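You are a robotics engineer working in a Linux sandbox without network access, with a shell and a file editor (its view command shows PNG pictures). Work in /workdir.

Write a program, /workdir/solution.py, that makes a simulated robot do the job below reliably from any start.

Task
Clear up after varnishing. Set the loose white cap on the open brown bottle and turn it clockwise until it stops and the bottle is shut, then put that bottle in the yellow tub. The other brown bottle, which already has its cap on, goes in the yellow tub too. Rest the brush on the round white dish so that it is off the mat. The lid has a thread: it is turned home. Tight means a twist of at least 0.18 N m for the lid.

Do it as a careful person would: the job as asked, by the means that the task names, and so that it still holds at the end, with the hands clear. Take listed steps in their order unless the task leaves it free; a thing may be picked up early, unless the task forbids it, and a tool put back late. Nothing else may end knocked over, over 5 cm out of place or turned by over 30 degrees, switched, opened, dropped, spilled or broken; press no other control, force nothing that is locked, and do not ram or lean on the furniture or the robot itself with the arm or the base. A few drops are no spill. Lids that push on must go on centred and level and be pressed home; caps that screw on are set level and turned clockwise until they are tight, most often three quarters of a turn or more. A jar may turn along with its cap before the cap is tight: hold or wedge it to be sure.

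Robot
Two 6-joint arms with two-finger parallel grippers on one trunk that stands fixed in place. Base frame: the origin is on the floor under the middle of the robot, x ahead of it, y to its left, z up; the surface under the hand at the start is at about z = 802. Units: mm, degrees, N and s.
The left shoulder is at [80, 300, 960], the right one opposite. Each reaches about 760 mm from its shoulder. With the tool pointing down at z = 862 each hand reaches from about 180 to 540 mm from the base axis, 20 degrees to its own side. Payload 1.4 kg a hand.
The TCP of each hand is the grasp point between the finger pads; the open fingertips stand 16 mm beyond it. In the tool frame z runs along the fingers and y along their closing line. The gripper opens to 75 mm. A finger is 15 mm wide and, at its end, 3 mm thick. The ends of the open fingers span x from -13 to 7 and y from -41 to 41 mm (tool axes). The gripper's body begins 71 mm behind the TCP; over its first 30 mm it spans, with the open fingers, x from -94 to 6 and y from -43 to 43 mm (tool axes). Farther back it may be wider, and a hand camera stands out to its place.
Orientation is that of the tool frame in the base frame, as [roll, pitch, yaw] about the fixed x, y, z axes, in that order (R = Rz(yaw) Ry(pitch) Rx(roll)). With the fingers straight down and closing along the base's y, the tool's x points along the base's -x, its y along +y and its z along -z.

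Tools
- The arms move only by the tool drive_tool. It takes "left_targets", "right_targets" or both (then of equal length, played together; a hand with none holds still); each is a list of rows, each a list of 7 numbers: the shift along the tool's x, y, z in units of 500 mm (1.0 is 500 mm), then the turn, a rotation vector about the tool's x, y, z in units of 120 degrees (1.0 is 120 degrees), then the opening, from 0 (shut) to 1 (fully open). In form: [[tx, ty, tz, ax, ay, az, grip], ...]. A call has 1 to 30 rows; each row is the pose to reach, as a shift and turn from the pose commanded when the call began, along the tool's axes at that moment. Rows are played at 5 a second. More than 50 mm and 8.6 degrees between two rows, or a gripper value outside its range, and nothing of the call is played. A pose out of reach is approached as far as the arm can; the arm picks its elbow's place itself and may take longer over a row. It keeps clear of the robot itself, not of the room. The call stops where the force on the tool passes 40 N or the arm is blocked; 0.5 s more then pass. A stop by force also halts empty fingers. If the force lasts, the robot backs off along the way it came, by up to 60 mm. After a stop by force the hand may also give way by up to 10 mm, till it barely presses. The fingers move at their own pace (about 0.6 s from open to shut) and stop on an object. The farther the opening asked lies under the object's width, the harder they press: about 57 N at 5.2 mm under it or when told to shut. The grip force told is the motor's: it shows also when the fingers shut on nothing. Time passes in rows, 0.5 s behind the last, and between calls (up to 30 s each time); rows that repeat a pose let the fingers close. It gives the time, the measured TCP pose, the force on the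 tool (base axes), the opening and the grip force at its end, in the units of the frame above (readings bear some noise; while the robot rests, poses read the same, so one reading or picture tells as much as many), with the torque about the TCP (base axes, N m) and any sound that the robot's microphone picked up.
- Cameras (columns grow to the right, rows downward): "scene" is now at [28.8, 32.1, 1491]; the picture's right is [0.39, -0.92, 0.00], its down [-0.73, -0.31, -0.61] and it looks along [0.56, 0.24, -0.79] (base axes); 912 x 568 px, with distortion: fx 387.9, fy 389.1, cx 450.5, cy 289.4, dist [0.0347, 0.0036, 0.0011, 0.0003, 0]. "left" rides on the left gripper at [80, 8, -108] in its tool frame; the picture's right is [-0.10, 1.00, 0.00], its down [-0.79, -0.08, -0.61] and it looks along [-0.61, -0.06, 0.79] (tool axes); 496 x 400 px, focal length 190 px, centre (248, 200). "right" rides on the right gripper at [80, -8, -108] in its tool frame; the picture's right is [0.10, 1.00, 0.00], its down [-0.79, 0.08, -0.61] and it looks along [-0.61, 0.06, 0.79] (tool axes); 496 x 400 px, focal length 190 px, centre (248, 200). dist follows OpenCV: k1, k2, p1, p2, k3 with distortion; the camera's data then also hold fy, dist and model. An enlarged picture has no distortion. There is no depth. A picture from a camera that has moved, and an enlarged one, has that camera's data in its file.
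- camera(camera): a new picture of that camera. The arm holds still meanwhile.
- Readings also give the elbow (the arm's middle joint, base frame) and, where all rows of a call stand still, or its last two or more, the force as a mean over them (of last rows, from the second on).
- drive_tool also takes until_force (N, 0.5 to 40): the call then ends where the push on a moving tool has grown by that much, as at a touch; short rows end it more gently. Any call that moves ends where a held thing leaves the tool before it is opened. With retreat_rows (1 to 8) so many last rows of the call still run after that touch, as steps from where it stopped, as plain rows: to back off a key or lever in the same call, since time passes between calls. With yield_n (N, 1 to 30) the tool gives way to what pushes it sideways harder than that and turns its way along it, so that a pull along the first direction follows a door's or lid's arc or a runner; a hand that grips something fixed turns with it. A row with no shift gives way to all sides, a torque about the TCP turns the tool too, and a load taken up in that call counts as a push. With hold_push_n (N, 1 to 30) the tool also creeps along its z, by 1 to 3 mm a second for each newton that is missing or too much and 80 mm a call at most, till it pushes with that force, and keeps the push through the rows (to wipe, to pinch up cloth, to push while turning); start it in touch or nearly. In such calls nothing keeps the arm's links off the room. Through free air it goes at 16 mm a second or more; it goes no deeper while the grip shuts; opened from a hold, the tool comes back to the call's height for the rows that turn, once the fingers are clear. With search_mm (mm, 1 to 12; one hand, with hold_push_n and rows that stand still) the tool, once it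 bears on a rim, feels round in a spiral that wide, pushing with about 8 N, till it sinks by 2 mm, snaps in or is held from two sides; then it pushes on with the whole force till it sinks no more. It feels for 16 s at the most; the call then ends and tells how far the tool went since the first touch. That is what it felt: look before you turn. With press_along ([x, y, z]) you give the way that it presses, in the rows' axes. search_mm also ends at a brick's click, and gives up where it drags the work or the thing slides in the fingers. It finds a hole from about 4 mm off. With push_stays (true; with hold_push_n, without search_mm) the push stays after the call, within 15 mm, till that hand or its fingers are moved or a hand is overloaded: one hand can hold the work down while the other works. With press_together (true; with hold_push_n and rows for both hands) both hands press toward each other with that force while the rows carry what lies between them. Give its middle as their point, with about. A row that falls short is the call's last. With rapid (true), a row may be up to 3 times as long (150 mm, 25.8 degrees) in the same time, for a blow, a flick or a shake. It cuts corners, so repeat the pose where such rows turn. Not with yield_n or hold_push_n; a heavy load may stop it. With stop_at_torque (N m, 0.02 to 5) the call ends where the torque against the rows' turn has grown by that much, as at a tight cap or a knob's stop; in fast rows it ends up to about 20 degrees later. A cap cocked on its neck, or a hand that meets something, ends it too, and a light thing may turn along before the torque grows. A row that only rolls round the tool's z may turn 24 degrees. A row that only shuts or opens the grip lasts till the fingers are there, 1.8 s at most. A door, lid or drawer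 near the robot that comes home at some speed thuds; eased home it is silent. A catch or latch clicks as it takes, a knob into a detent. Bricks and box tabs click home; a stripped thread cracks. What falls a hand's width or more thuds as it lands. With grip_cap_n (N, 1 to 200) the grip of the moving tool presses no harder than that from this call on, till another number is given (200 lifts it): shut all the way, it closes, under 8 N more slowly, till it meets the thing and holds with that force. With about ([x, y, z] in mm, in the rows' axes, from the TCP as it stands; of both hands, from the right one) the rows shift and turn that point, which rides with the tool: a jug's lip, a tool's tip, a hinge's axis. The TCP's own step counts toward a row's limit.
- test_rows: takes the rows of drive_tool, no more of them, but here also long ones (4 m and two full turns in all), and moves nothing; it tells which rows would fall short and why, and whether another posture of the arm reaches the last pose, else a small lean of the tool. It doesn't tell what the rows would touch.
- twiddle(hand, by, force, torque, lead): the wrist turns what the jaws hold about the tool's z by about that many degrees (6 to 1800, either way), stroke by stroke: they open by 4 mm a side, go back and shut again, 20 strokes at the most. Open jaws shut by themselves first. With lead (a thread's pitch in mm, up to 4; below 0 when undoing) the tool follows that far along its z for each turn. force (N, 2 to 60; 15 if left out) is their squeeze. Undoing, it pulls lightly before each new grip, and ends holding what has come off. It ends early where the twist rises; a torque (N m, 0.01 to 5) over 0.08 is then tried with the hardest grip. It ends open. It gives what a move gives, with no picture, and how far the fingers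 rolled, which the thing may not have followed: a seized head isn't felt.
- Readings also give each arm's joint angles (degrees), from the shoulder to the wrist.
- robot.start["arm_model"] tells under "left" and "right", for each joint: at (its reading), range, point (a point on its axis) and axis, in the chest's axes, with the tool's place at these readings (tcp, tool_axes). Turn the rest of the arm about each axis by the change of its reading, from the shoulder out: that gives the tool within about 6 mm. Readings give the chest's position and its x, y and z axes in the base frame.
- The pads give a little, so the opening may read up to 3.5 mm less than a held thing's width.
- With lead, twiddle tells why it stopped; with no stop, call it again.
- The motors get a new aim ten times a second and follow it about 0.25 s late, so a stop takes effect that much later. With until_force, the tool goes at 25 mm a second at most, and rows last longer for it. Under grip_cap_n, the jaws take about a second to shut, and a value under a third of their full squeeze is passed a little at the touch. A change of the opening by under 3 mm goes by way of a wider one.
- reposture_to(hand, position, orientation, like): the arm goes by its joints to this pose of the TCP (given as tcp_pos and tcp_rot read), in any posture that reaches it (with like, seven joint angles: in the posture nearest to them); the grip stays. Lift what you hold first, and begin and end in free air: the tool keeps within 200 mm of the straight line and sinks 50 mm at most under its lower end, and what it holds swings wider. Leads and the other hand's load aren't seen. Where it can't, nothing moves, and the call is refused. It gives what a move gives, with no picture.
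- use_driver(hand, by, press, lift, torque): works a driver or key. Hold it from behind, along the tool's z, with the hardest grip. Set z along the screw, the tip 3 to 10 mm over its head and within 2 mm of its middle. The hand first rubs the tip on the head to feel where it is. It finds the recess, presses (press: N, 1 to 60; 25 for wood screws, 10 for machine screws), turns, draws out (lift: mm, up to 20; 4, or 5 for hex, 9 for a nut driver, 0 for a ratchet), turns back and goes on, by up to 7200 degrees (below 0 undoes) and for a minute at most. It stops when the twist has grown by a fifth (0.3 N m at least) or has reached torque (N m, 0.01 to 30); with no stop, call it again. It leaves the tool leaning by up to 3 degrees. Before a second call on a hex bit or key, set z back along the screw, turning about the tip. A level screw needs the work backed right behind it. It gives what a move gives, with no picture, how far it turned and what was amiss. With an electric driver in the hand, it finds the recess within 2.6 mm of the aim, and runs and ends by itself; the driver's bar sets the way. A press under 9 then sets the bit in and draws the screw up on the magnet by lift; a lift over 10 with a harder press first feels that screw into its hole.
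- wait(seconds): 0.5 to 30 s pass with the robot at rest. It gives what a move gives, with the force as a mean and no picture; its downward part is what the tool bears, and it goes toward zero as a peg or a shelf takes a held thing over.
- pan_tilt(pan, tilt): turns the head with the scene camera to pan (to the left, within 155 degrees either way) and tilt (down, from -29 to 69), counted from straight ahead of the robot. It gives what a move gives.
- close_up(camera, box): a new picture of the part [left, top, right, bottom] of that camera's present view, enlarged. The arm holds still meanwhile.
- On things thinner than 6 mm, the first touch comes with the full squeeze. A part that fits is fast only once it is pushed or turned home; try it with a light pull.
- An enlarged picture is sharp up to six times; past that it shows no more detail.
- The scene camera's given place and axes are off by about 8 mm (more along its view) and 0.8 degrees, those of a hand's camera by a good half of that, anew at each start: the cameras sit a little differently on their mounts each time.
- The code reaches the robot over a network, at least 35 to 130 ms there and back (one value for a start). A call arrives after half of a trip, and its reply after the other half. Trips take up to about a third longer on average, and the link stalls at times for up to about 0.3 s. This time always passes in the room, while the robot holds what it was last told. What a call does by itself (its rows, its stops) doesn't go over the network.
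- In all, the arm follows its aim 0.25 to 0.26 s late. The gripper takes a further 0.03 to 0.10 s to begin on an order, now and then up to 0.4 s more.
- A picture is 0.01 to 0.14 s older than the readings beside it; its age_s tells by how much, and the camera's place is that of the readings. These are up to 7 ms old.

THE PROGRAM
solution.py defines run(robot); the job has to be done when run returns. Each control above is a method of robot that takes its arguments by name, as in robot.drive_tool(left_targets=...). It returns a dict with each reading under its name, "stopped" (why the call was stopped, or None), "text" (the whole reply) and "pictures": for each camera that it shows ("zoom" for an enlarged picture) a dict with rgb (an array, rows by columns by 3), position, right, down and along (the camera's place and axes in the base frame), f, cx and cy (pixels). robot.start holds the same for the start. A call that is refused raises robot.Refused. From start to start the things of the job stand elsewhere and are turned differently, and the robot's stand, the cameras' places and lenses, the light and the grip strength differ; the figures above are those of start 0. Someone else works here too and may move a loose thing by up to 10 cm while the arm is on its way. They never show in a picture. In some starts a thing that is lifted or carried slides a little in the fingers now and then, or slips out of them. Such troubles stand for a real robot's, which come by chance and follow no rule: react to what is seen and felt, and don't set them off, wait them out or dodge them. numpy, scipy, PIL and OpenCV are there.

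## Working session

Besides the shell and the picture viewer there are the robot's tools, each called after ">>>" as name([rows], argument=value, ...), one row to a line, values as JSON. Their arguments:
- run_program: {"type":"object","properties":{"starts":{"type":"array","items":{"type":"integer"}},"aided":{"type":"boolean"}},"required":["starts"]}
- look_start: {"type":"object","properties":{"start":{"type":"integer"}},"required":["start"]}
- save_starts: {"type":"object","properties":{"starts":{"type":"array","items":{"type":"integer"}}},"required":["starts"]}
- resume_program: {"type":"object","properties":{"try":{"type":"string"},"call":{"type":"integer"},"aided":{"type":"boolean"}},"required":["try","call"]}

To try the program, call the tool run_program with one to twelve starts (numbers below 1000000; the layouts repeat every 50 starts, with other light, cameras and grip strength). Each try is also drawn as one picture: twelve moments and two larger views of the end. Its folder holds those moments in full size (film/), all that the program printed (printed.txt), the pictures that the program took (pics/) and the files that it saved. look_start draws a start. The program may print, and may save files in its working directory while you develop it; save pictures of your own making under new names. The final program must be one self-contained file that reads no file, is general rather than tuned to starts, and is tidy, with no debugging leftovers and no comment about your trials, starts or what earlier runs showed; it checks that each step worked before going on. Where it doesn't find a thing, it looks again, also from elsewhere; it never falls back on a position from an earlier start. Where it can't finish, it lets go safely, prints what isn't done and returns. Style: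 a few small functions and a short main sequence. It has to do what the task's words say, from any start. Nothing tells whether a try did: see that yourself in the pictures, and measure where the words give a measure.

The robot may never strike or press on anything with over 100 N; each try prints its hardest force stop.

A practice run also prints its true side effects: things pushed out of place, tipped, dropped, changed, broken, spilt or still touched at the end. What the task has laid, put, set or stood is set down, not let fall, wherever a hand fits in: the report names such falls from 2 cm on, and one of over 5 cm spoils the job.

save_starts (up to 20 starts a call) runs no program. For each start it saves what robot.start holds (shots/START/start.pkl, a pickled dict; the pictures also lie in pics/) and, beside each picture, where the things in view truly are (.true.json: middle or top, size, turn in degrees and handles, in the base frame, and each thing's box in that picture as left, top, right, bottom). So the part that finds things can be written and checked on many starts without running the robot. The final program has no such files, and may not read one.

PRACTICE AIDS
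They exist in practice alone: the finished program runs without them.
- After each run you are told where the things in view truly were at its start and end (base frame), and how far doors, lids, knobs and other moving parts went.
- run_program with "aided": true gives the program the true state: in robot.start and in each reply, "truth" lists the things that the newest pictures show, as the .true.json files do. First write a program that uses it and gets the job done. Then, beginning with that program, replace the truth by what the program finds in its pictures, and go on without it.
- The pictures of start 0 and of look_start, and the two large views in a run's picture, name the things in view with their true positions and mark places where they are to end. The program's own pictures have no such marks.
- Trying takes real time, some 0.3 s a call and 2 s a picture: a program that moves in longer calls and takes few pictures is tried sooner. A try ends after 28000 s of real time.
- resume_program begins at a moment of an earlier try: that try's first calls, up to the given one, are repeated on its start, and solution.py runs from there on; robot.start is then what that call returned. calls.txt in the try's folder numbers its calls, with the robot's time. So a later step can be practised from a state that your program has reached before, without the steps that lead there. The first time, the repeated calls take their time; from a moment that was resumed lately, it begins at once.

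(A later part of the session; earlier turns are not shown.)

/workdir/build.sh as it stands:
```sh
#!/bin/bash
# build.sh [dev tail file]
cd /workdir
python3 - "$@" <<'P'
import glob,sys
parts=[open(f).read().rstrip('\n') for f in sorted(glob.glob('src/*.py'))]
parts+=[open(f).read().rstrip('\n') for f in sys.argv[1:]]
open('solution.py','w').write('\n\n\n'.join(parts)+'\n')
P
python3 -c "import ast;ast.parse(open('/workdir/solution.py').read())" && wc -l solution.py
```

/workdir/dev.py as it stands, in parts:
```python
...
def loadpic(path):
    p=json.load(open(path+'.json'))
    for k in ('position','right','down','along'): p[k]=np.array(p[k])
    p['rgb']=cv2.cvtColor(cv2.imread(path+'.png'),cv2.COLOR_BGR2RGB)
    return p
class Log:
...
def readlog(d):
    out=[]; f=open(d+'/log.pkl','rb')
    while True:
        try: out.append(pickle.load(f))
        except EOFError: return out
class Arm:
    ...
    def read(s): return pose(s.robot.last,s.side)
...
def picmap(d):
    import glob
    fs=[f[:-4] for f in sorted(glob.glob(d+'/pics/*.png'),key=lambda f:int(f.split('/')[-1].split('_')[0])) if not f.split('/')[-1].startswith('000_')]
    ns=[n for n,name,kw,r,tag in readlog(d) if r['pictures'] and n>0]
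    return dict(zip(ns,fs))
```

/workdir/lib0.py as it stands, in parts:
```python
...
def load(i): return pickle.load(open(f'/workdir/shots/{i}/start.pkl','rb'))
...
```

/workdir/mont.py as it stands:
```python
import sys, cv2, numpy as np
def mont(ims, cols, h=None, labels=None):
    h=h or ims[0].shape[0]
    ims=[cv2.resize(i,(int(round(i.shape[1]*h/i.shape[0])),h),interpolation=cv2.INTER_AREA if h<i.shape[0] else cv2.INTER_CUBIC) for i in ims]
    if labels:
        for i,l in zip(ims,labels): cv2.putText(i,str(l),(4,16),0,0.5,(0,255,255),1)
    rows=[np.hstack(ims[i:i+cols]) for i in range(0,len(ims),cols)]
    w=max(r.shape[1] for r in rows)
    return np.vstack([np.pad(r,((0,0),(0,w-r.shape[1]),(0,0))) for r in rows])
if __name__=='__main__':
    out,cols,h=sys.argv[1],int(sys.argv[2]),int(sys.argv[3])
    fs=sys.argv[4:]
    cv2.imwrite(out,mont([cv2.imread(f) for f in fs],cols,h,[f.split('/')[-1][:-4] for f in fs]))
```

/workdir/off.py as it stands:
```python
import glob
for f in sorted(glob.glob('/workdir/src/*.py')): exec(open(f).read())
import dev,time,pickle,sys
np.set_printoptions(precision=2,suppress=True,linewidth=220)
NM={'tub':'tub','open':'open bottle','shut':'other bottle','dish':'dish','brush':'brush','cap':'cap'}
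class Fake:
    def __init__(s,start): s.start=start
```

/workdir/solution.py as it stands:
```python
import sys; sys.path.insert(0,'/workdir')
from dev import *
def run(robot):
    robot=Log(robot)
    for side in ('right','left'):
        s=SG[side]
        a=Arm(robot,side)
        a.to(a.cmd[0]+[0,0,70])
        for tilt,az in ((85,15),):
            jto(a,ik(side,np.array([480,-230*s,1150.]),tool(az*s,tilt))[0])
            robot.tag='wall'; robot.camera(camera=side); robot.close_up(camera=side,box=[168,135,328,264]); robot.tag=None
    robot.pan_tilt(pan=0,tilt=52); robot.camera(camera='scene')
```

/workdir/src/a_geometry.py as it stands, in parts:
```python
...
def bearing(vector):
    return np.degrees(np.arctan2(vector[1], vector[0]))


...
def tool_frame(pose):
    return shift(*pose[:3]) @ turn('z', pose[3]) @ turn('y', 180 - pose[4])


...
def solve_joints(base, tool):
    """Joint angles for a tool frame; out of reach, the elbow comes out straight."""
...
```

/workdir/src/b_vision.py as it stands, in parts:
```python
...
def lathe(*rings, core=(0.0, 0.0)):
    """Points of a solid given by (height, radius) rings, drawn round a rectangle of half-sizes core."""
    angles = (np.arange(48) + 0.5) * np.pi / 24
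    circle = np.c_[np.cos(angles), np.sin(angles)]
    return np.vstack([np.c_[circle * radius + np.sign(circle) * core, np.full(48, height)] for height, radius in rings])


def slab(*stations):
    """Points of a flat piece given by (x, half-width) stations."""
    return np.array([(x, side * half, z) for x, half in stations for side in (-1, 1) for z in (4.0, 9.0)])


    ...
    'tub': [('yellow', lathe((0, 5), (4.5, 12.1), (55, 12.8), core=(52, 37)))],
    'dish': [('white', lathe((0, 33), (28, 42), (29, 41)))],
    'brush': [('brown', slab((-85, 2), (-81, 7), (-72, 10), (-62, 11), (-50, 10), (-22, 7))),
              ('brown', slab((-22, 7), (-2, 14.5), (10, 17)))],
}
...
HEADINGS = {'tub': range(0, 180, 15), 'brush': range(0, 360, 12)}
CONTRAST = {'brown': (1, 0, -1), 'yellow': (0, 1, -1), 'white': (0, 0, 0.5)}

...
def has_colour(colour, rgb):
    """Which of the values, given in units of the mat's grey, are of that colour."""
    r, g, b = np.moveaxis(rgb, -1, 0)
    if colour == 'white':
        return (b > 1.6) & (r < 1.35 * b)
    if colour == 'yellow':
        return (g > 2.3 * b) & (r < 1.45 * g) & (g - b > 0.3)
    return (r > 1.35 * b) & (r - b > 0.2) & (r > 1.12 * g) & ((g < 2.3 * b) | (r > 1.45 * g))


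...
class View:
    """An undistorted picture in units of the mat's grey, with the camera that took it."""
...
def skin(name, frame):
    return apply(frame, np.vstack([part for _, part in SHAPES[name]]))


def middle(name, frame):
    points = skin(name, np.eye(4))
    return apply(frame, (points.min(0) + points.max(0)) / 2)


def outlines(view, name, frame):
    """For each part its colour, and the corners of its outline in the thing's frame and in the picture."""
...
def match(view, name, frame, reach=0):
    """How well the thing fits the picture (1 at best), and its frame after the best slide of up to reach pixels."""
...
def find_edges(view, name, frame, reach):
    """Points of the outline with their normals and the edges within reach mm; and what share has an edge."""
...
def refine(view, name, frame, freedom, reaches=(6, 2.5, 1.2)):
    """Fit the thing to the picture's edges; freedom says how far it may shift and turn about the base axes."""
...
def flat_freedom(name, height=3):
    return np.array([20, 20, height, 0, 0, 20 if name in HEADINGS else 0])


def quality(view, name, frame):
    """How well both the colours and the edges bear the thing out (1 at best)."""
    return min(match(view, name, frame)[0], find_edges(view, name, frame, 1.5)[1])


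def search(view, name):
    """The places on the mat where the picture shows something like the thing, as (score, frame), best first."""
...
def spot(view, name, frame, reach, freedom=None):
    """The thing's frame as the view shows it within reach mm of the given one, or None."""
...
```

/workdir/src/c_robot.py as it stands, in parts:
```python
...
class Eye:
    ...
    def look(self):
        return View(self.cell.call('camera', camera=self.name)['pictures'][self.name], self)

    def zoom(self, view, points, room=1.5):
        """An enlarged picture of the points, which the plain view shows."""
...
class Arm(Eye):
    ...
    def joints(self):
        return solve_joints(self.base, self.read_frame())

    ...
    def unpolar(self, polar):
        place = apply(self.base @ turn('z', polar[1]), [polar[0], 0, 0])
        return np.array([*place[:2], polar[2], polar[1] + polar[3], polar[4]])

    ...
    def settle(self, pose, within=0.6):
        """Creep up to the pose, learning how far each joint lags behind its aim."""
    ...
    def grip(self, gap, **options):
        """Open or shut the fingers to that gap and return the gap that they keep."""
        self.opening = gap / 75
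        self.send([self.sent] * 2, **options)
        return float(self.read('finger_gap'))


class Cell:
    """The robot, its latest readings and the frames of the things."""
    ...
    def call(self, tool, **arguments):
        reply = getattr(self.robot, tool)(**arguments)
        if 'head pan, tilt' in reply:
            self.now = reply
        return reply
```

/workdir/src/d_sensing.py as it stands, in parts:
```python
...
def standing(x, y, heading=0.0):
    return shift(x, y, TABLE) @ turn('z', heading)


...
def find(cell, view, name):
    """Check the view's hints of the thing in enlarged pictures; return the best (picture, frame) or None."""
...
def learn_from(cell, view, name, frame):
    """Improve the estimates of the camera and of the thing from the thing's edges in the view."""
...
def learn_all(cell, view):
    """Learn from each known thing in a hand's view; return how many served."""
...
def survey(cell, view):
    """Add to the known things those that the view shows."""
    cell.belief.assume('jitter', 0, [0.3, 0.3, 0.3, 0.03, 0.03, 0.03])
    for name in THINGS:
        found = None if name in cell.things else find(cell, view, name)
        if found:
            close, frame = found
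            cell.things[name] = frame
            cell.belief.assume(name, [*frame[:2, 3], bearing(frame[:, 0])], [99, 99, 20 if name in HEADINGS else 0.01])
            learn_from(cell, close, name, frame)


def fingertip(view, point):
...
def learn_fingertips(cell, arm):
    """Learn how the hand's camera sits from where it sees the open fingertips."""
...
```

```bash
cd /workdir && mkdir -p exp && cat >> src/d_sensing.py <<'E'


# ---------------------------------------------------------------- getting to know the robot

PARKED = (170, -55, 980, 0, 0)
WALL_VIEWS = [(330, 8, 1130, 0, 78), (330, 8, 1130, 10, 78), (330, 8, 1130, -10, 72)]
MAT_VIEWS = [(260, 32, 1020, 0, 20), (400, 18, 980, 60, 10), (400, 50, 980, -60, 10), (480, 30, 960, 0, 40)]


def inward(arm, polar):
    """A pose given about the shoulder, with its angles counted toward the robot's middle."""
    return arm.unpolar(np.multiply(polar, [1, -arm.sign, 1, -arm.sign, 1]))


def park(arm):
    """Draw the hand up and back to the shoulder; the left one also swings out of the head's sight."""
    radius, swing, z, heading, tilt = arm.polar(arm.pose())
    way = [(radius, swing, max(z, 940), heading, tilt), (170, swing, 980, heading, 0),
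           (170, 55 if arm.name == 'left' else 0, 980, 0, 0)]
    arm.go(*map(arm.unpolar, way))


def calibrate(cell, arm):
    arm.go(inward(arm, (170, 8, 1000, 0, 0)))
    for polar in WALL_VIEWS:
        arm.go(inward(arm, polar))
        if learn_fingertips(cell, arm):
            break
    for polar in MAT_VIEWS:
        arm.go(inward(arm, polar))
        view = arm.look()
        print('learned', arm.name, learn_all(cell, view))
        survey(cell, view)
E
cat > exp/head.py <<'E'
import sys, pickle, time
sys.path.insert(0, '/workdir')
import dev
np.set_printoptions(precision=2, suppress=True, linewidth=220)


def save_state(cell, name):
    pickle.dump((cell.belief.__dict__, cell.things, [(a.sent, a.opening, a.lags) for a in cell.arms]), open(name + '.pkl', 'wb'))
    print('STATE', name, 'after call', cell.robot.n)


def load_state(cell, path):
    b, cell.things, arms = pickle.load(open(path, 'rb'))
    cell.belief.__dict__.update(b)
    for a, (sent, opening, lags) in zip(cell.arms, arms):
        a.sent, a.opening, a.lags = sent, opening, lags


def show(arm, tag=''):
    q = arm.joints()
    print(f"{tag:10s} t{arm.cell.now['clock']:.1f} pose", arm.pose(), 'lag', solve_joints(arm.base, arm.sent) - q, 'F', arm.read('wrist_force'), 'M', arm.read('wrist_torque'),
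          'gap', arm.read('finger_gap'), arm.cell.now['stopped'] or '', [l for l in arm.cell.now['text'].split('\n') if not l.startswith(('left', 'right', 'chest', 'head', 'clock'))] or '')


def truth(cell, camera='scene', box=None):
    r = cell.call('close_up', camera=camera, box=box) if box else cell.call('camera', camera=camera)
    for t in r.get('truth', []):
        if t['name'] in ('lid', 'varnish bottle'):
            print('    ', t['name'], t['size'], t['centre'], 'yaw', t['yaw'], 'tilt', t['tilt'], t['foot_top_z'], {k: v for k, v in t.items() if k not in ('name', 'size', 'centre', 'yaw', 'tilt', 'foot_top_z', 'box')} or '')
    return r


def pinch(point, heading, tilt, depth=12.0):
    pose = np.array([*point[:3], heading, tilt], float)
    pose[:3] -= tool_frame(pose)[:3, 2] * depth
    return pose


def up(pose, z):
    return pose + np.array([0, 0, z, 0, 0])
E
cat > exp/e1.py <<'E'
def run(robot):
    robot = dev.Log(robot)
    cell = Cell(robot)
    for arm in cell.arms:
        cell.call('reposture_to', hand=arm.name, position=arm.read('tcp_pos').tolist(), orientation=arm.read('tcp_rot').tolist())
        park(arm)
        show(arm, 'parked')
    cell.call('pan_tilt', pan=0, tilt=56)
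    view = cell.head.look()
    survey(cell, view)
    print({k: v[:2, 3] for k, v in cell.things.items()})
    arm = cell.arms[0]
    calibrate(cell, arm)
    print(cell.belief['right'], np.sqrt(np.diag(cell.belief.cov))[cell.belief.slots['right']])
    print({k: v[:2, 3] for k, v in cell.things.items()})
    for name, z in (('open bottle', 76), ('cap', 5.5)):
        f = cell.things[name]
        heading = bearing(f[:2, 3] - arm.base[:2, 3])
        goal = pinch(f[:3, 3] + [0, 0, z], heading, 0)
        arm.go(up(goal, 130), up(goal, 40))
        view = arm.look()
        g = spot(view, name, f, 20)
        close = arm.zoom(view, skin(name, g))
        h = spot(close, name, g, 5)
        print(name, f[:3, 3], g[:3, 3], h[:3, 3], quality(close, name, h))
        cell.things[name] = h
        if name != 'cap':
            arm.go(up(goal, 70))
    goal = pinch(h[:3, 3] + [0, 0, 6], heading, 0)
    arm.grip(45)
    arm.go(up(goal, 15), step=15); show(arm, 'near')
    arm.settle(up(goal, 12)); show(arm, 'settled')
    arm.go(goal, step=8); show(arm, 'down')
    arm.settle(goal); show(arm, 'settled'); print(goal)
    arm.look()
    arm.grip(0); show(arm, 'gripped')
    arm.go(up(goal, 30), up(goal, 110), step=20); show(arm, 'lifted')
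    truth(cell, 'right'); truth(cell, 'right', [206, 135, 289, 202])
    b = cell.things['open bottle']
    over = pinch(b[:3, 3] + [0, 0, 76 + 6 + 12], bearing(b[:2, 3] - arm.base[:2, 3]) + 40, 0)
    arm.go(up(over, 15), step=25); arm.settle(over); show(arm, 'over'); print(over)
    truth(cell, 'right'); truth(cell, 'right', [186, 110, 310, 210])
    v = cell.head.look()
    cell.head.zoom(v, skin('open bottle', b), 3)
    save_state(cell, 'over')
E
./build.sh exp/head.py exp/e1.py
```

```text
770 solution.py
```

>>> run_program(starts=[35], aided=true)

```text
start 35: the program crashed; ended at 31 s after 37 calls; force stops 0; side effects: none; picture: runs/007_start35/film.png
truly, at the start (base frame, mm): varnish bottle middle [420.0, -146.0, 839.0], turned 143.0 degrees; yellow parts tub middle [553.0, 14.0, 829.0], turned -96.0 degrees; varnish bottle middle [283.0, 30.0, 835.0], turned -90.0 degrees; glue brush middle [278.0, 149.0, 808.0], turned 5.0 degrees; glue dish middle [521.0, 255.0, 816.0], turned 101.0 degrees; lid middle [403.0, -210.0, 807.0], turned -90.0 degrees; long spacer block middle [520.0, -486.0, 825.0], turned -90.0 degrees; lid middle [283.0, 30.0, 867.0], turned -90.0 degrees; taped riser block middle [552.0, 612.0, 881.0], turned -90.0 degrees
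truly, at the end (base frame, mm): varnish bottle middle [420.0, -146.0, 839.0], turned 143.0 degrees; yellow parts tub middle [553.0, 14.0, 829.0], turned -96.0 degrees; varnish bottle middle [283.0, 30.0, 835.0], turned -90.0 degrees; glue brush middle [278.0, 149.0, 808.0], turned 5.0 degrees; glue dish middle [521.0, 255.0, 816.0], turned 101.0 degrees; lid middle [403.0, -210.0, 807.0], turned -90.0 degrees; lid middle [283.0, 30.0, 867.0], turned -90.0 degrees; taped riser block middle [552.0, 612.0, 881.0], turned -90.0 degrees; long spacer block middle [520.0, -486.0, 825.0], turned -90.0 degrees
parked     t3.0 pose [ 227.91 -300.59  980.18   -0.2    -0.01] lag [ 0.4  -0.29  0.19  0.18  0.18  0.33] F [4.  0.5 2.7] M [-0.05  0.05 -0.04] gap 74.8  
parked     t7.9 pose [156.   438.68 980.67  55.2    0.29] lag [ 0.15 -0.19  0.27  0.29  0.12 -0.18] F [ 0.1 -0.6 -0.1] M [ 0.03 -0.01 -0.08] gap 74.9  
{'tub': array([551.95,  16.8 ]), 'other bottle': array([ 419.87, -141.68]), 'brush': array([277.89, 151.81]), 'cap': array([308.7 ,  37.77])}
learned right 2
learned right 2
learned right 2
learned right 2
[ 0.04 -0.28  0.3  -0.16 -0.01 -0.36  0.23  0.03  0.15  4.14 -4.24  0.77 -0.45 -0.7   0.92] [0.39 0.48 0.72 0.35 0.17 0.29 0.21 0.39 0.22 0.49 0.49 0.44 0.13 0.18 0.19]
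{'tub': array([552.62,  15.65]), 'other bottle': array([ 420.42, -142.78]), 'brush': array([278.59, 150.82]), 'cap': array([309.33,  36.75]), 'dish': array([523.81, 258.83])}
Traceback (most recent call last):
  File "solution.py", line 742, in run
    f = cell.things[name]
        ~~~~~~~~~~~^^^^^^
KeyError: 'open bottle'
```

```bash
cd /workdir && ls runs/007_start35/pics/*.png | head -40; python3 mont.py v/t.png 4 284 $(ls runs/007_start35/pics/*.png | grep -v 000_ | head -16)
```

```text
runs/007_start35/pics/000_left.png
runs/007_start35/pics/000_right.png
runs/007_start35/pics/000_scene.png
runs/007_start35/pics/007_scene.png
runs/007_start35/pics/008_zoom.png
runs/007_start35/pics/009_zoom.png
runs/007_start35/pics/010_zoom.png
runs/007_start35/pics/011_zoom.png
runs/007_start35/pics/012_zoom.png
runs/007_start35/pics/013_zoom.png
runs/007_start35/pics/014_zoom.png
runs/007_start35/pics/015_zoom.png
runs/007_start35/pics/016_zoom.png
runs/007_start35/pics/017_zoom.png
runs/007_start35/pics/018_zoom.png
runs/007_start35/pics/019_zoom.png
runs/007_start35/pics/023_zoom.png
runs/007_start35/pics/025_right.png
runs/007_start35/pics/026_zoom.png
runs/007_start35/pics/027_zoom.png
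runs/007_start35/pics/028_zoom.png
runs/007_start35/pics/031_right.png
runs/007_start35/pics/032_zoom.png
runs/007_start35/pics/033_zoom.png
runs/007_start35/pics/035_right.png
runs/007_start35/pics/036_zoom.png
runs/007_start35/pics/038_zoom.png
runs/007_start35/pics/039_zoom.png
runs/007_start35/pics/041_right.png
```

View /workdir/v/t.png

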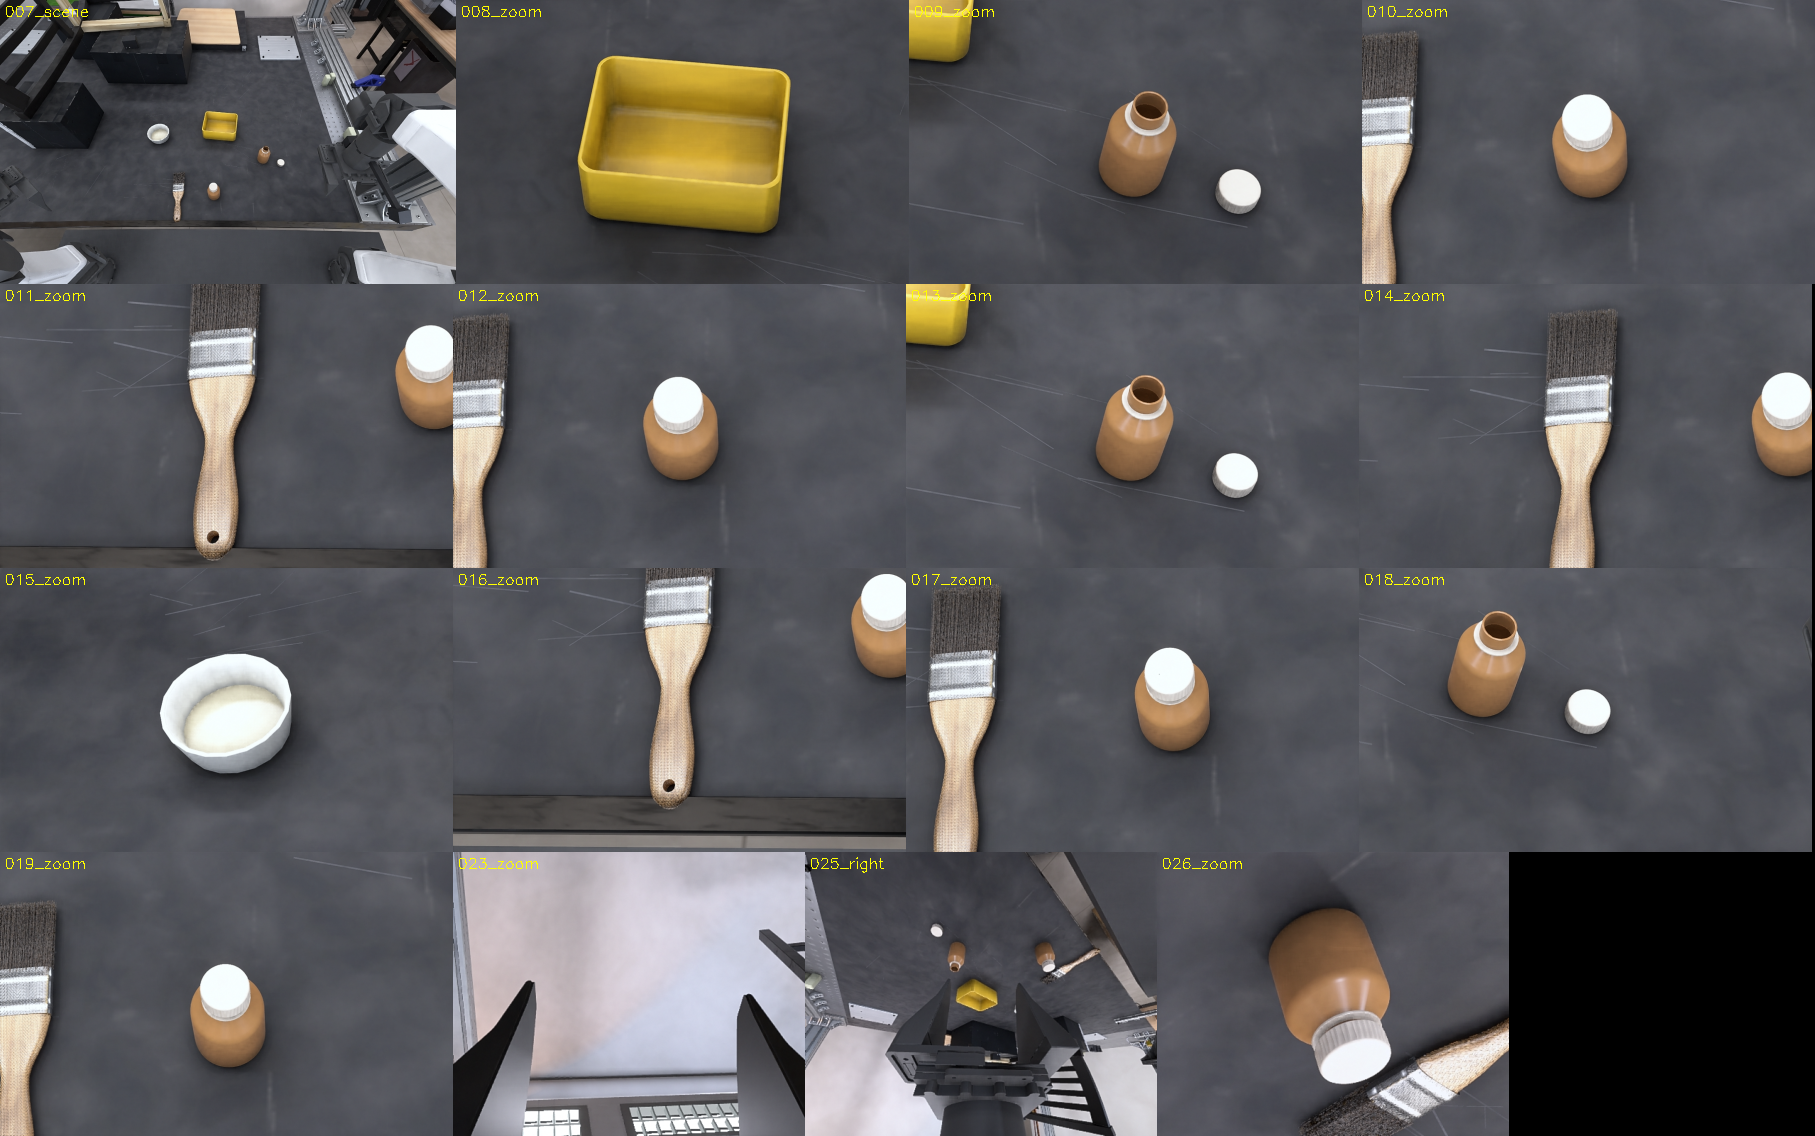

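```bash
cd /workdir && cat >> off.py <<'E'
def draw(view,items,scale=1):
    im=np.clip(view.image[...,::-1]*60,0,255).astype(np.uint8).copy()
    if scale!=1: im=cv2.resize(im,None,fx=scale,fy=scale)
    S=lambda p:np.round(((p+.5)*scale-.5)*16).astype(np.int32)
    for name,frame in items:
        for _,_,px in outlines(view,name,frame): cv2.polylines(im,[S(px)],True,(0,255,0),1,cv2.LINE_AA,4)
        for e in find_edges(view,name,frame,1.5)[0]: cv2.circle(im,tuple(S(e[5:])),24,(0,0,255),-1,cv2.LINE_AA,4)
    return im
def masks(view):
    return (np.dstack([view.masks['white'],view.masks['white']*.8+view.masks['yellow'],view.masks['brown']+view.masks['yellow']]).clip(0,1)*255).astype(np.uint8)
class Plain:
    def true_frame(s,g): return g
E
cat > t14.py <<'E'
exec(open('off.py').read())
ims=[]
for n,name,xy,yaw in (('009','open bottle',(420,-146),0),('013','other bottle',(420,-146),0),('012','other bottle',(283,30),0),('015','dish',(521,255),0),('018','cap',(403,-210),0),('016','brush',(278,149),5)):
    v=View(dev.loadpic(f'runs/007_start35/pics/{n}_zoom'),Plain()); f=standing(*xy,yaw)
    f=refine(v,name,match(v,name,f,40)[1],flat_freedom(name)); print(name,f[:3,3],match(v,name,f)[0],find_edges(v,name,f,1.5)[1])
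    ims.append(np.vstack([draw(v,[(name,f)])[100:480,280:630],masks(v)[100:480,280:630]]))
cv2.imwrite('v/t.png',np.hstack(ims))
E
python3 t14.py
```

```text
open bottle [ 425.54 -141.45  801.6 ] 0.968899909843296 0.9256198347107438
other bottle [ 422.38 -140.31  808.98] 0.6266633177102814 0.5287356321839081
other bottle [284.35  38.22 806.33] 0.9358544488426018 0.8953488372093024
dish [525.71 264.39 811.4 ] 0.9742988815817197 0.6458333333333334
cap [ 405.44 -204.64  806.23] 0.8539941361157073 0.6666666666666666
brush [280.01 158.73 804.74] 0.5451929226177787 0.6153846153846154
```

View /workdir/v/t.png

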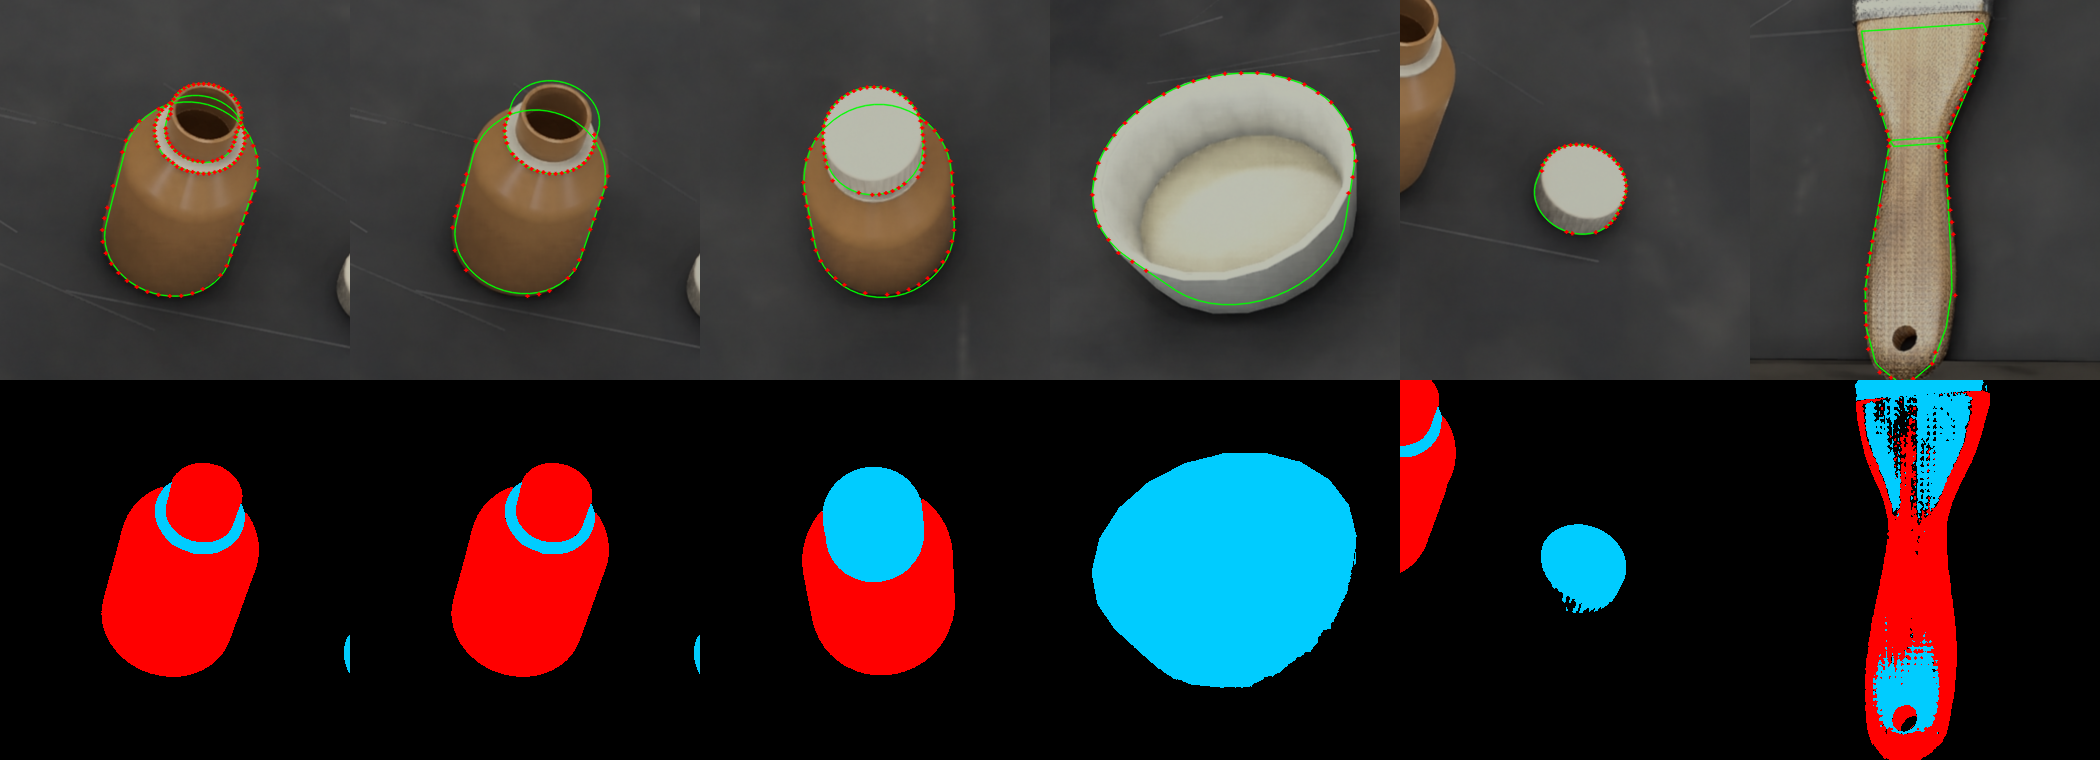

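```bash
cd /workdir && python3 -c "
from dev import *
for n,name,kw,r,tag in readlog('runs/007_start35')[:12]:
    if r['pictures'] and n: print(n,name,kw,r['pictures'])
"; cat runs/007_start35/pics/009_zoom.json; ls runs/007_start35/pics | head -12
```

```text
6 camera {'camera': 'scene'} {'scene': {'position': array([3.0900e+01, 2.0000e-01, 1.4857e+03]), 'right': array([ 0.0016, -1.    ,  0.    ]), 'down': array([-0.829 , -0.0013, -0.5592]), 'along': array([ 0.5592,  0.0009, -0.829 ]), 'f': 413.1, 'cx': 450.5, 'cy': 289.4, 'fy': 414.4, 'dist': array([0.0347, 0.0036, 0.0011, 0.0003, 0.    ]), 'model': 'radial', 'age_s': 0.107}}
7 close_up {'camera': 'scene', 'box': [363, 204, 515, 299]} {'zoom': {'position': array([3.0900e+01, 2.0000e-01, 1.4857e+03]), 'right': array([ 0.0016, -1.    ,  0.    ]), 'down': array([-0.829 , -0.0013, -0.5592]), 'along': array([ 0.5592,  0.0009, -0.829 ]), 'f': 2481.7, 'cx': 524.9, 'cy': 512.5, 'age_s': 0.084}}
8 close_up {'camera': 'scene', 'box': [451, 262, 603, 356]} {'zoom': {'position': array([3.0900e+01, 2.0000e-01, 1.4857e+03]), 'right': array([ 0.0016, -1.    ,  0.    ]), 'down': array([-0.829 , -0.0013, -0.5592]), 'along': array([ 0.5592,  0.0009, -0.829 ]), 'f': 2491.0, 'cx': -3.0, 'cy': 168.1, 'age_s': 0.096}}
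9 close_up {'camera': 'scene', 'box': [351, 334, 503, 429]} {'zoom': {'position': array([3.0900e+01, 2.0000e-01, 1.4857e+03]), 'right': array([ 0.0016, -1.    ,  0.    ]), 'down': array([-0.829 , -0.0013, -0.5592]), 'along': array([ 0.5592,  0.0009, -0.829 ]), 'f': 2483.0, 'cx': 596.8, 'cy': -263.6, 'age_s': 0.093}}
10 close_up {'camera': 'scene', 'box': [282, 352, 434, 447]} {'zoom': {'position': array([3.0900e+01, 2.0000e-01, 1.4857e+03]), 'right': array([ 0.0016, -1.    ,  0.    ]), 'down': array([-0.829 , -0.0013, -0.5592]), 'along': array([ 0.5592,  0.0009, -0.829 ]), 'f': 2494.9, 'cx': 1011.0, 'cy': -372.8, 'age_s': 0.086}}
11 close_up {'camera': 'scene', 'box': [351, 335, 503, 429]} {'zoom': {'position': array([3.0900e+01, 2.0000e-01, 1.4857e+03]), 'right': array([ 0.0016, -1.    ,  0.    ]), 'down': array([-0.829 , -0.0013, -0.5592]), 'along': array([ 0.5592,  0.0009, -0.829 ]), 'f': 2483.0, 'cx': 596.8, 'cy': -266.7, 'age_s': 0.092}}
{"position": [30.9, 0.2, 1485.7], "right": [0.0016, -1.0, 0.0], "down": [-0.829, -0.0013, -0.5592], "along": [0.5592, 0.0009, -0.829], "f": 2491.0, "cx": -3.0, "cy": 168.1, "age_s": 0.096}000_left.json
000_left.png
000_right.json
000_right.png
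000_scene.json
000_scene.png
007_scene.json
007_scene.png
008_zoom.json
008_zoom.png
009_zoom.json
009_zoom.png
```

```bash
cd /workdir && cat >> off.py <<'E'
class Replay:
    """Gives a run's logged replies in order."""
    class Refused(Exception): pass
    def __init__(s,d,n=0):
        s.L=dev.readlog(d); s.pm=dev.picmap(d); s.start=s.L[n][3]; s.n=n; s.tag=None
    def __getattr__(s,name):
        def f(**kw):
            s.n+=1; n,nm,k,r,tag=s.L[s.n]
            if nm!=name: raise SystemExit(f'replay left at call {n}: {name} instead of {nm}')
            r=dict(r)
            if r['pictures']: r['pictures']={c:dev.loadpic(s.pm[n]) for c in r['pictures']}
            return r
        return f
E
cat > t14.py <<'E'
exec(open('off.py').read())
cell=Cell(Replay('runs/007_start35',5)); view=cell.head.look()
for name in THINGS: print(name,[(round(s,2),f[:3,3]) for s,f in search(view,name)])
f=find(cell,view,'tub'); 
for name in ('open bottle',):
    s,frame=search(view,name)[0]
    close = view.eye.zoom(view, skin(name, frame))
    print(match(close,name,frame),match(close, name, frame, 10),match(close, name, frame, 40))
    cv2.imwrite('v/t.png',np.vstack([draw(view,[(name,frame)]),draw(close,[(name,frame)])]))
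E
python3 t14.py
```

```text
tub [(np.float64(0.79), array([553.6 ,  20.78, 813.75]))]
open bottle [(np.float64(0.82), array([ 424.19, -140.77,  804.75])), (np.float64(0.5), array([287.18,  38.61, 801.41])), (np.float64(0.19), array([257.92, 149.07, 801.12])), (np.float64(0.09), array([526.76, -32.72, 801.04])), (np.float64(0.04), array([572.84,  80.66, 801.  ]))]
other bottle [(np.float64(0.86), array([287.36,  38.59, 799.77])), (np.float64(0.55), array([ 424.56, -140.95,  804.43])), (np.float64(0.33), array([283.61, 152.85, 801.68])), (np.float64(0.13), array([562.67, -25.99, 801.05])), (np.float64(0.02), array([526.2 , -20.35, 801.  ]))]
dish [(np.float64(0.71), array([530.88, 266.83, 805.54])), (np.float64(0.1), array([ 166.38, -497.46,  801.  ])), (np.float64(0.02), array([299.93, 177.05, 801.  ]))]
brush [(np.float64(0.67), array([282.35, 158.07, 805.3 ])), (np.float64(0.2), array([ 418.8 , -132.48,  801.11])), (np.float64(0.2), array([552.23, -30.14, 800.94])), (np.float64(0.18), array([276.75,  33.25, 801.1 ])), (np.float64(0.11), array([655.61,  80.87, 801.08])), (np.float64(0.0), array([200.43, 552.74, 801.  ]))]
cap [(np.float64(0.67), array([ 408.71, -206.53,  800.53])), (np.float64(0.67), array([311.6 , 169.11, 799.96])), (np.float64(0.62), array([307.39,  41.14, 802.19])), (np.float64(0.38), array([509.1 , 262.11, 801.07])), (np.float64(0.35), array([ 214.67, -465.64,  800.64])), (np.float64(0.27), array([ 557.99, -542.45,  801.07])), (np.float64(0.17), array([ 464.51, -154.18,  801.53])), (np.float64(0.02), array([218.31, 155.45, 801.  ]))]
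(np.float64(0.9545384150730002), array([[   1.  ,    0.  ,    0.  ,  424.19],
       [   0.  ,    1.  ,    0.  , -140.77],
       [   0.  ,    0.  ,    1.  ,  804.75],
       [   0.  ,    0.  ,    0.  ,    1.  ]])) (np.float64(0.9676990155253958), array([[   1.  ,    0.  ,    0.  ,  423.84],
       [   0.  ,    1.  ,    0.  , -140.74],
       [   0.  ,    0.  ,    1.  ,  804.75],
       [   0.  ,    0.  ,    0.  ,    1.  ]])) (np.float64(0.9676990155253958), array([[   1.  ,    0.  ,    0.  ,  423.84],
       [   0.  ,    1.  ,    0.  , -140.74],
       [   0.  ,    0.  ,    1.  ,  804.75],
       [   0.  ,    0.  ,    0.  ,    1.  ]]))
```

View /workdir/v/t.png

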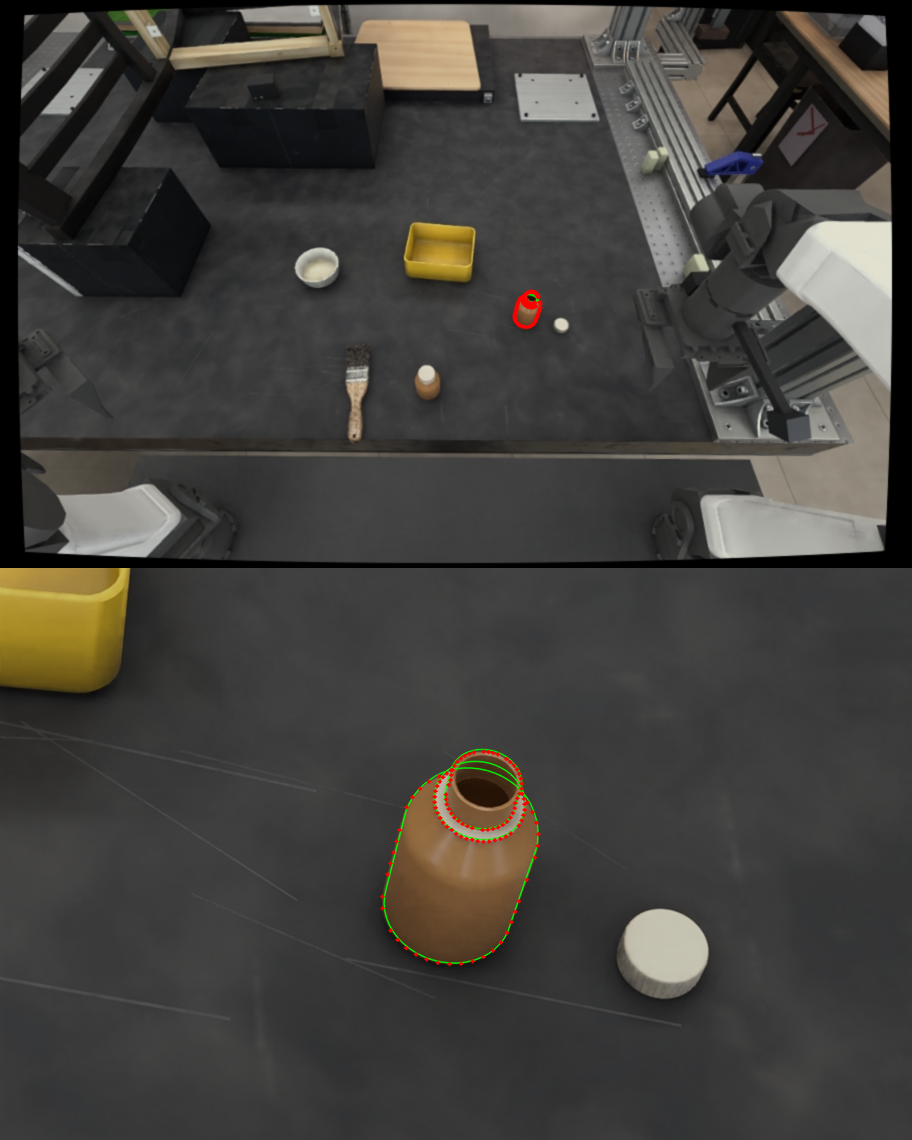

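```bash
cd /workdir && python3 - <<'E'
s=open('/workdir/src/d_sensing.py').read()
s=s.replace('''            learn_from(cell, close, name, frame)
''','''            learn_from(cell, close, name, frame)
            view.frame = close.frame
''')
open('/workdir/src/d_sensing.py','w').write(s)
s=open('/workdir/src/b_vision.py').read()
s=s.replace("[('brown', slab((-85","[('wood', slab((-85").replace("('brown', slab((-22, 7), (-2","('wood', slab((-22, 7), (-2")
s=s.replace("CONTRAST = {'brown': (1, 0, -1),","CONTRAST = {'brown': (1, 0, -1), 'wood': (1, 0, -0.6),")
s=s.replace('''    if colour == 'yellow':''','''    if colour == 'wood':
        return (r > 1.13 * b) & (r - b > 0.2) & (g < 1.8 * b)
    if colour == 'yellow':''')
s=s.replace("lathe((0, 33), (28, 42), (29, 41))","lathe((0, 34), (4, 37), (28, 42), (29, 41))")
open('/workdir/src/b_vision.py','w').write(s)
E
./build.sh exp/head.py exp/e1.py
```

```text
773 solution.py
```

>>> run_program(starts=[35], aided=true)

```text
start 35: the program ran to its end; ended at 61 s after 64 calls; force stops 0; side effects: varnish/cap is still touched; picture: runs/008_start35/film.png
truly, at the start (base frame, mm): varnish bottle middle [420.0, -146.0, 839.0], turned 143.0 degrees; yellow parts tub middle [553.0, 14.0, 829.0], turned -96.0 degrees; varnish bottle middle [283.0, 30.0, 835.0], turned -90.0 degrees; glue brush middle [278.0, 149.0, 808.0], turned 5.0 degrees; glue dish middle [521.0, 255.0, 816.0], turned 101.0 degrees; lid middle [403.0, -210.0, 807.0], turned -90.0 degrees; long spacer block middle [520.0, -486.0, 825.0], turned -90.0 degrees; lid middle [283.0, 30.0, 867.0], turned -90.0 degrees; taped riser block middle [552.0, 612.0, 881.0], turned -90.0 degrees
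truly, at the end (base frame, mm): varnish bottle middle [420.0, -146.0, 839.0], turned 143.0 degrees; yellow parts tub middle [553.0, 14.0, 829.0], turned -96.0 degrees; varnish bottle middle [283.0, 30.0, 835.0], turned -90.0 degrees; glue brush middle [278.0, 149.0, 808.0], turned 5.0 degrees; glue dish middle [521.0, 255.0, 816.0], turned 101.0 degrees; lid middle [421.0, -147.0, 892.0], turned -41.0 degrees; lid middle [283.0, 30.0, 867.0], turned -90.0 degrees; taped riser block middle [552.0, 612.0, 881.0], turned -90.0 degrees
 1.4] M [-0.01  0.04  0.02] gap 44.9  
settled    t43.5 pose [ 401.51 -209.04  827.67   15.33    0.21] lag [ 0.05 -0.03 -0.49  0.3  -0.05  0.08] F [ 0.1  0.3 -0.5] M [-0.02 -0.02 -0.04] gap 44.9  
down       t44.8 pose [ 401.34 -208.15  817.78   15.23    0.21] lag [-0.03  0.95  0.59 -0.38  0.09  0.16] F [1.7 0.2 4.5] M [0.13 0.03 0.02] gap 45.2  
settled    t49.5 pose [ 401.35 -208.45  817.29   15.33    0.11] lag [ 0.06  1.77  1.32 -1.16  0.09  0.34] F [ 0.7 -0.3  8. ] M [0.14 0.03 0.01] gap 45.0  
[ 400.65 -208.6   815.97   15.3     0.  ]
gripped    t50.7 pose [ 401.34 -208.24  817.29   15.03    0.11] lag [ 0.11  1.76  1.34 -1.17  0.18  0.08] F [0.  1.  8.7] M [-0.06  0.03 -0.03] gap 24.3  
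lifted     t53.1 pose [ 400.64 -208.37  926.07   15.03   -0.21] lag [ 0.04 -1.04 -0.17 -0.01  0.19 -0.15] F [ 0.  -0.3 -2. ] M [ 0.05 -0.01 -0.02] gap 24.3  
     varnish bottle [40.0, 40.0, 76.0] [420.0, -146.0, 839.0] yaw 143.0 tilt 0 [801.0, 877.0] 
     varnish bottle [40.0, 40.0, 68.0] [283.0, 30.0, 835.0] yaw -90.0 tilt 0 [801.0, 869.0] 
     lid [26.0, 26.0, 11.0] [402.0, -210.0, 915.0] yaw -90.0 tilt 0 [909.0, 921.0] 
     lid [26.0, 26.0, 11.0] [283.0, 30.0, 867.0] yaw -90.0 tilt 0 [862.0, 873.0] 
     varnish bottle [40.0, 40.0, 76.0] [420.0, -146.0, 839.0] yaw 143.0 tilt 0 [801.0, 877.0] 
     varnish bottle [40.0, 40.0, 68.0] [283.0, 30.0, 835.0] yaw -90.0 tilt 0 [801.0, 869.0] 
     lid [26.0, 26.0, 11.0] [402.0, -210.0, 915.0] yaw -90.0 tilt 0 [909.0, 921.0] 
     lid [26.0, 26.0, 11.0] [283.0, 30.0, 867.0] yaw -90.0 tilt 0 [862.0, 873.0] 
over       t61.1 pose [ 417.02 -143.33  903.33   63.73   -0.11] lag [ 0.09 -1.06 -0.06 -0.16 -0.04  0.12] F [-1.7 -0.6 -2.5] M [ 0.01 -0.01 -0.01] gap 24.3  
[ 418.65 -143.37  902.79   63.59    0.  ]
     varnish bottle [40.0, 40.0, 76.0] [420.0, -146.0, 839.0] yaw 143.0 tilt 0 [801.0, 877.0] 
     varnish bottle [40.0, 40.0, 68.0] [283.0, 30.0, 835.0] yaw -90.0 tilt 0 [801.0, 869.0] 
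     lid [26.0, 26.0, 11.0] [421.0, -147.0, 892.0] yaw -41.0 tilt 0 [887.0, 898.0] 
     lid [26.0, 26.0, 11.0] [283.0, 30.0, 867.0] yaw -90.0 tilt 0 [862.0, 873.0] 
     varnish bottle [40.0, 40.0, 76.0] [420.0, -146.0, 839.0] yaw 143.0 tilt 0 [801.0, 877.0] 
     varnish bottle [40.0, 40.0, 68.0] [283.0, 30.0, 835.0] yaw -90.0 tilt 0 [801.0, 869.0] 
     lid [26.0, 26.0, 11.0] [421.0, -147.0, 892.0] yaw -41.0 tilt 0 [887.0, 898.0] 
     lid [26.0, 26.0, 11.0] [283.0, 30.0, 867.0] yaw -90.0 tilt 0 [862.0, 873.0] 
STATE over after call 64
```

```bash
cd /workdir && head -16 runs/008_start35/printed.txt; python3 mont.py v/t.png 3 400 $(ls runs/008_start35/pics/*.png | grep -v 000_ | tail -11)
```

```text
parked     t3.0 pose [ 228.11 -299.9   980.38    0.     -0.01] lag [ 0.09 -0.34  0.27  0.14  0.08  0.22] F [ 4.3 -1.5  2.6] M [ 0.03 -0.02  0.05] gap 74.8  
parked     t8.0 pose [155.9  438.08 980.17  55.2    0.19] lag [ 0.14 -0.15  0.12  0.31  0.02 -0.19] F [ 0.4 -2.5 -0.9] M [0.06 0.   0.03] gap 74.9  
{'tub': array([542.04,  18.94]), 'open bottle': array([ 409.17, -139.89]), 'other bottle': array([273.64,  36.54]), 'dish': array([512.32, 260.01]), 'brush': array([270.95, 155.29]), 'cap': array([ 391.58, -203.54])}
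learned right 5
learned right 5
learned right 5
learned right 2
[ 0.06 -0.25 -0.24  0.88 -0.22 -0.37  0.24 -0.01  0.17  3.79 -3.87  0.18 -0.41 -0.45  0.93] [0.37 0.37 0.58 0.23 0.14 0.27 0.2  0.39 0.21 0.38 0.46 0.41 0.12 0.13 0.19]
{'tub': array([548.62,  15.47]), 'open bottle': array([ 416.31, -143.54]), 'other bottle': array([280.23,  32.21]), 'dish': array([517.86, 256.24]), 'brush': array([277.08, 150.81]), 'cap': array([ 399.11, -207.25])}
open bottle [ 416.31 -143.54  801.  ] [ 417.77 -143.98  799.58] [ 418.65 -143.37  796.79] 0.9262295081967213
cap [ 399.11 -207.25  801.  ] [ 400.22 -208.87  799.01] [ 400.65 -208.6   797.97] 0.9583333333333334
near       t38.8 pose [ 400.55 -208.75  830.39   15.43   -0.39] lag [-0.09  0.38  0.9  -0.75 -0.36 -0.27] F [-0.7 -1.   1.4] M [-0.01  0.04  0.02] gap 44.9  
settled    t43.5 pose [ 401.51 -209.04  827.67   15.33    0.21] lag [ 0.05 -0.03 -0.49  0.3  -0.05  0.08] F [ 0.1  0.3 -0.5] M [-0.02 -0.02 -0.04] gap 44.9  
down       t44.8 pose [ 401.34 -208.15  817.78   15.23    0.21] lag [-0.03  0.95  0.59 -0.38  0.09  0.16] F [1.7 0.2 4.5] M [0.13 0.03 0.02] gap 45.2  
settled    t49.5 pose [ 401.35 -208.45  817.29   15.33    0.11] lag [ 0.06  1.77  1.32 -1.16  0.09  0.34] F [ 0.7 -0.3  8. ] M [0.14 0.03 0.01] gap 45.0  
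[ 400.65 -208.6   815.97   15.3     0.  ]
```

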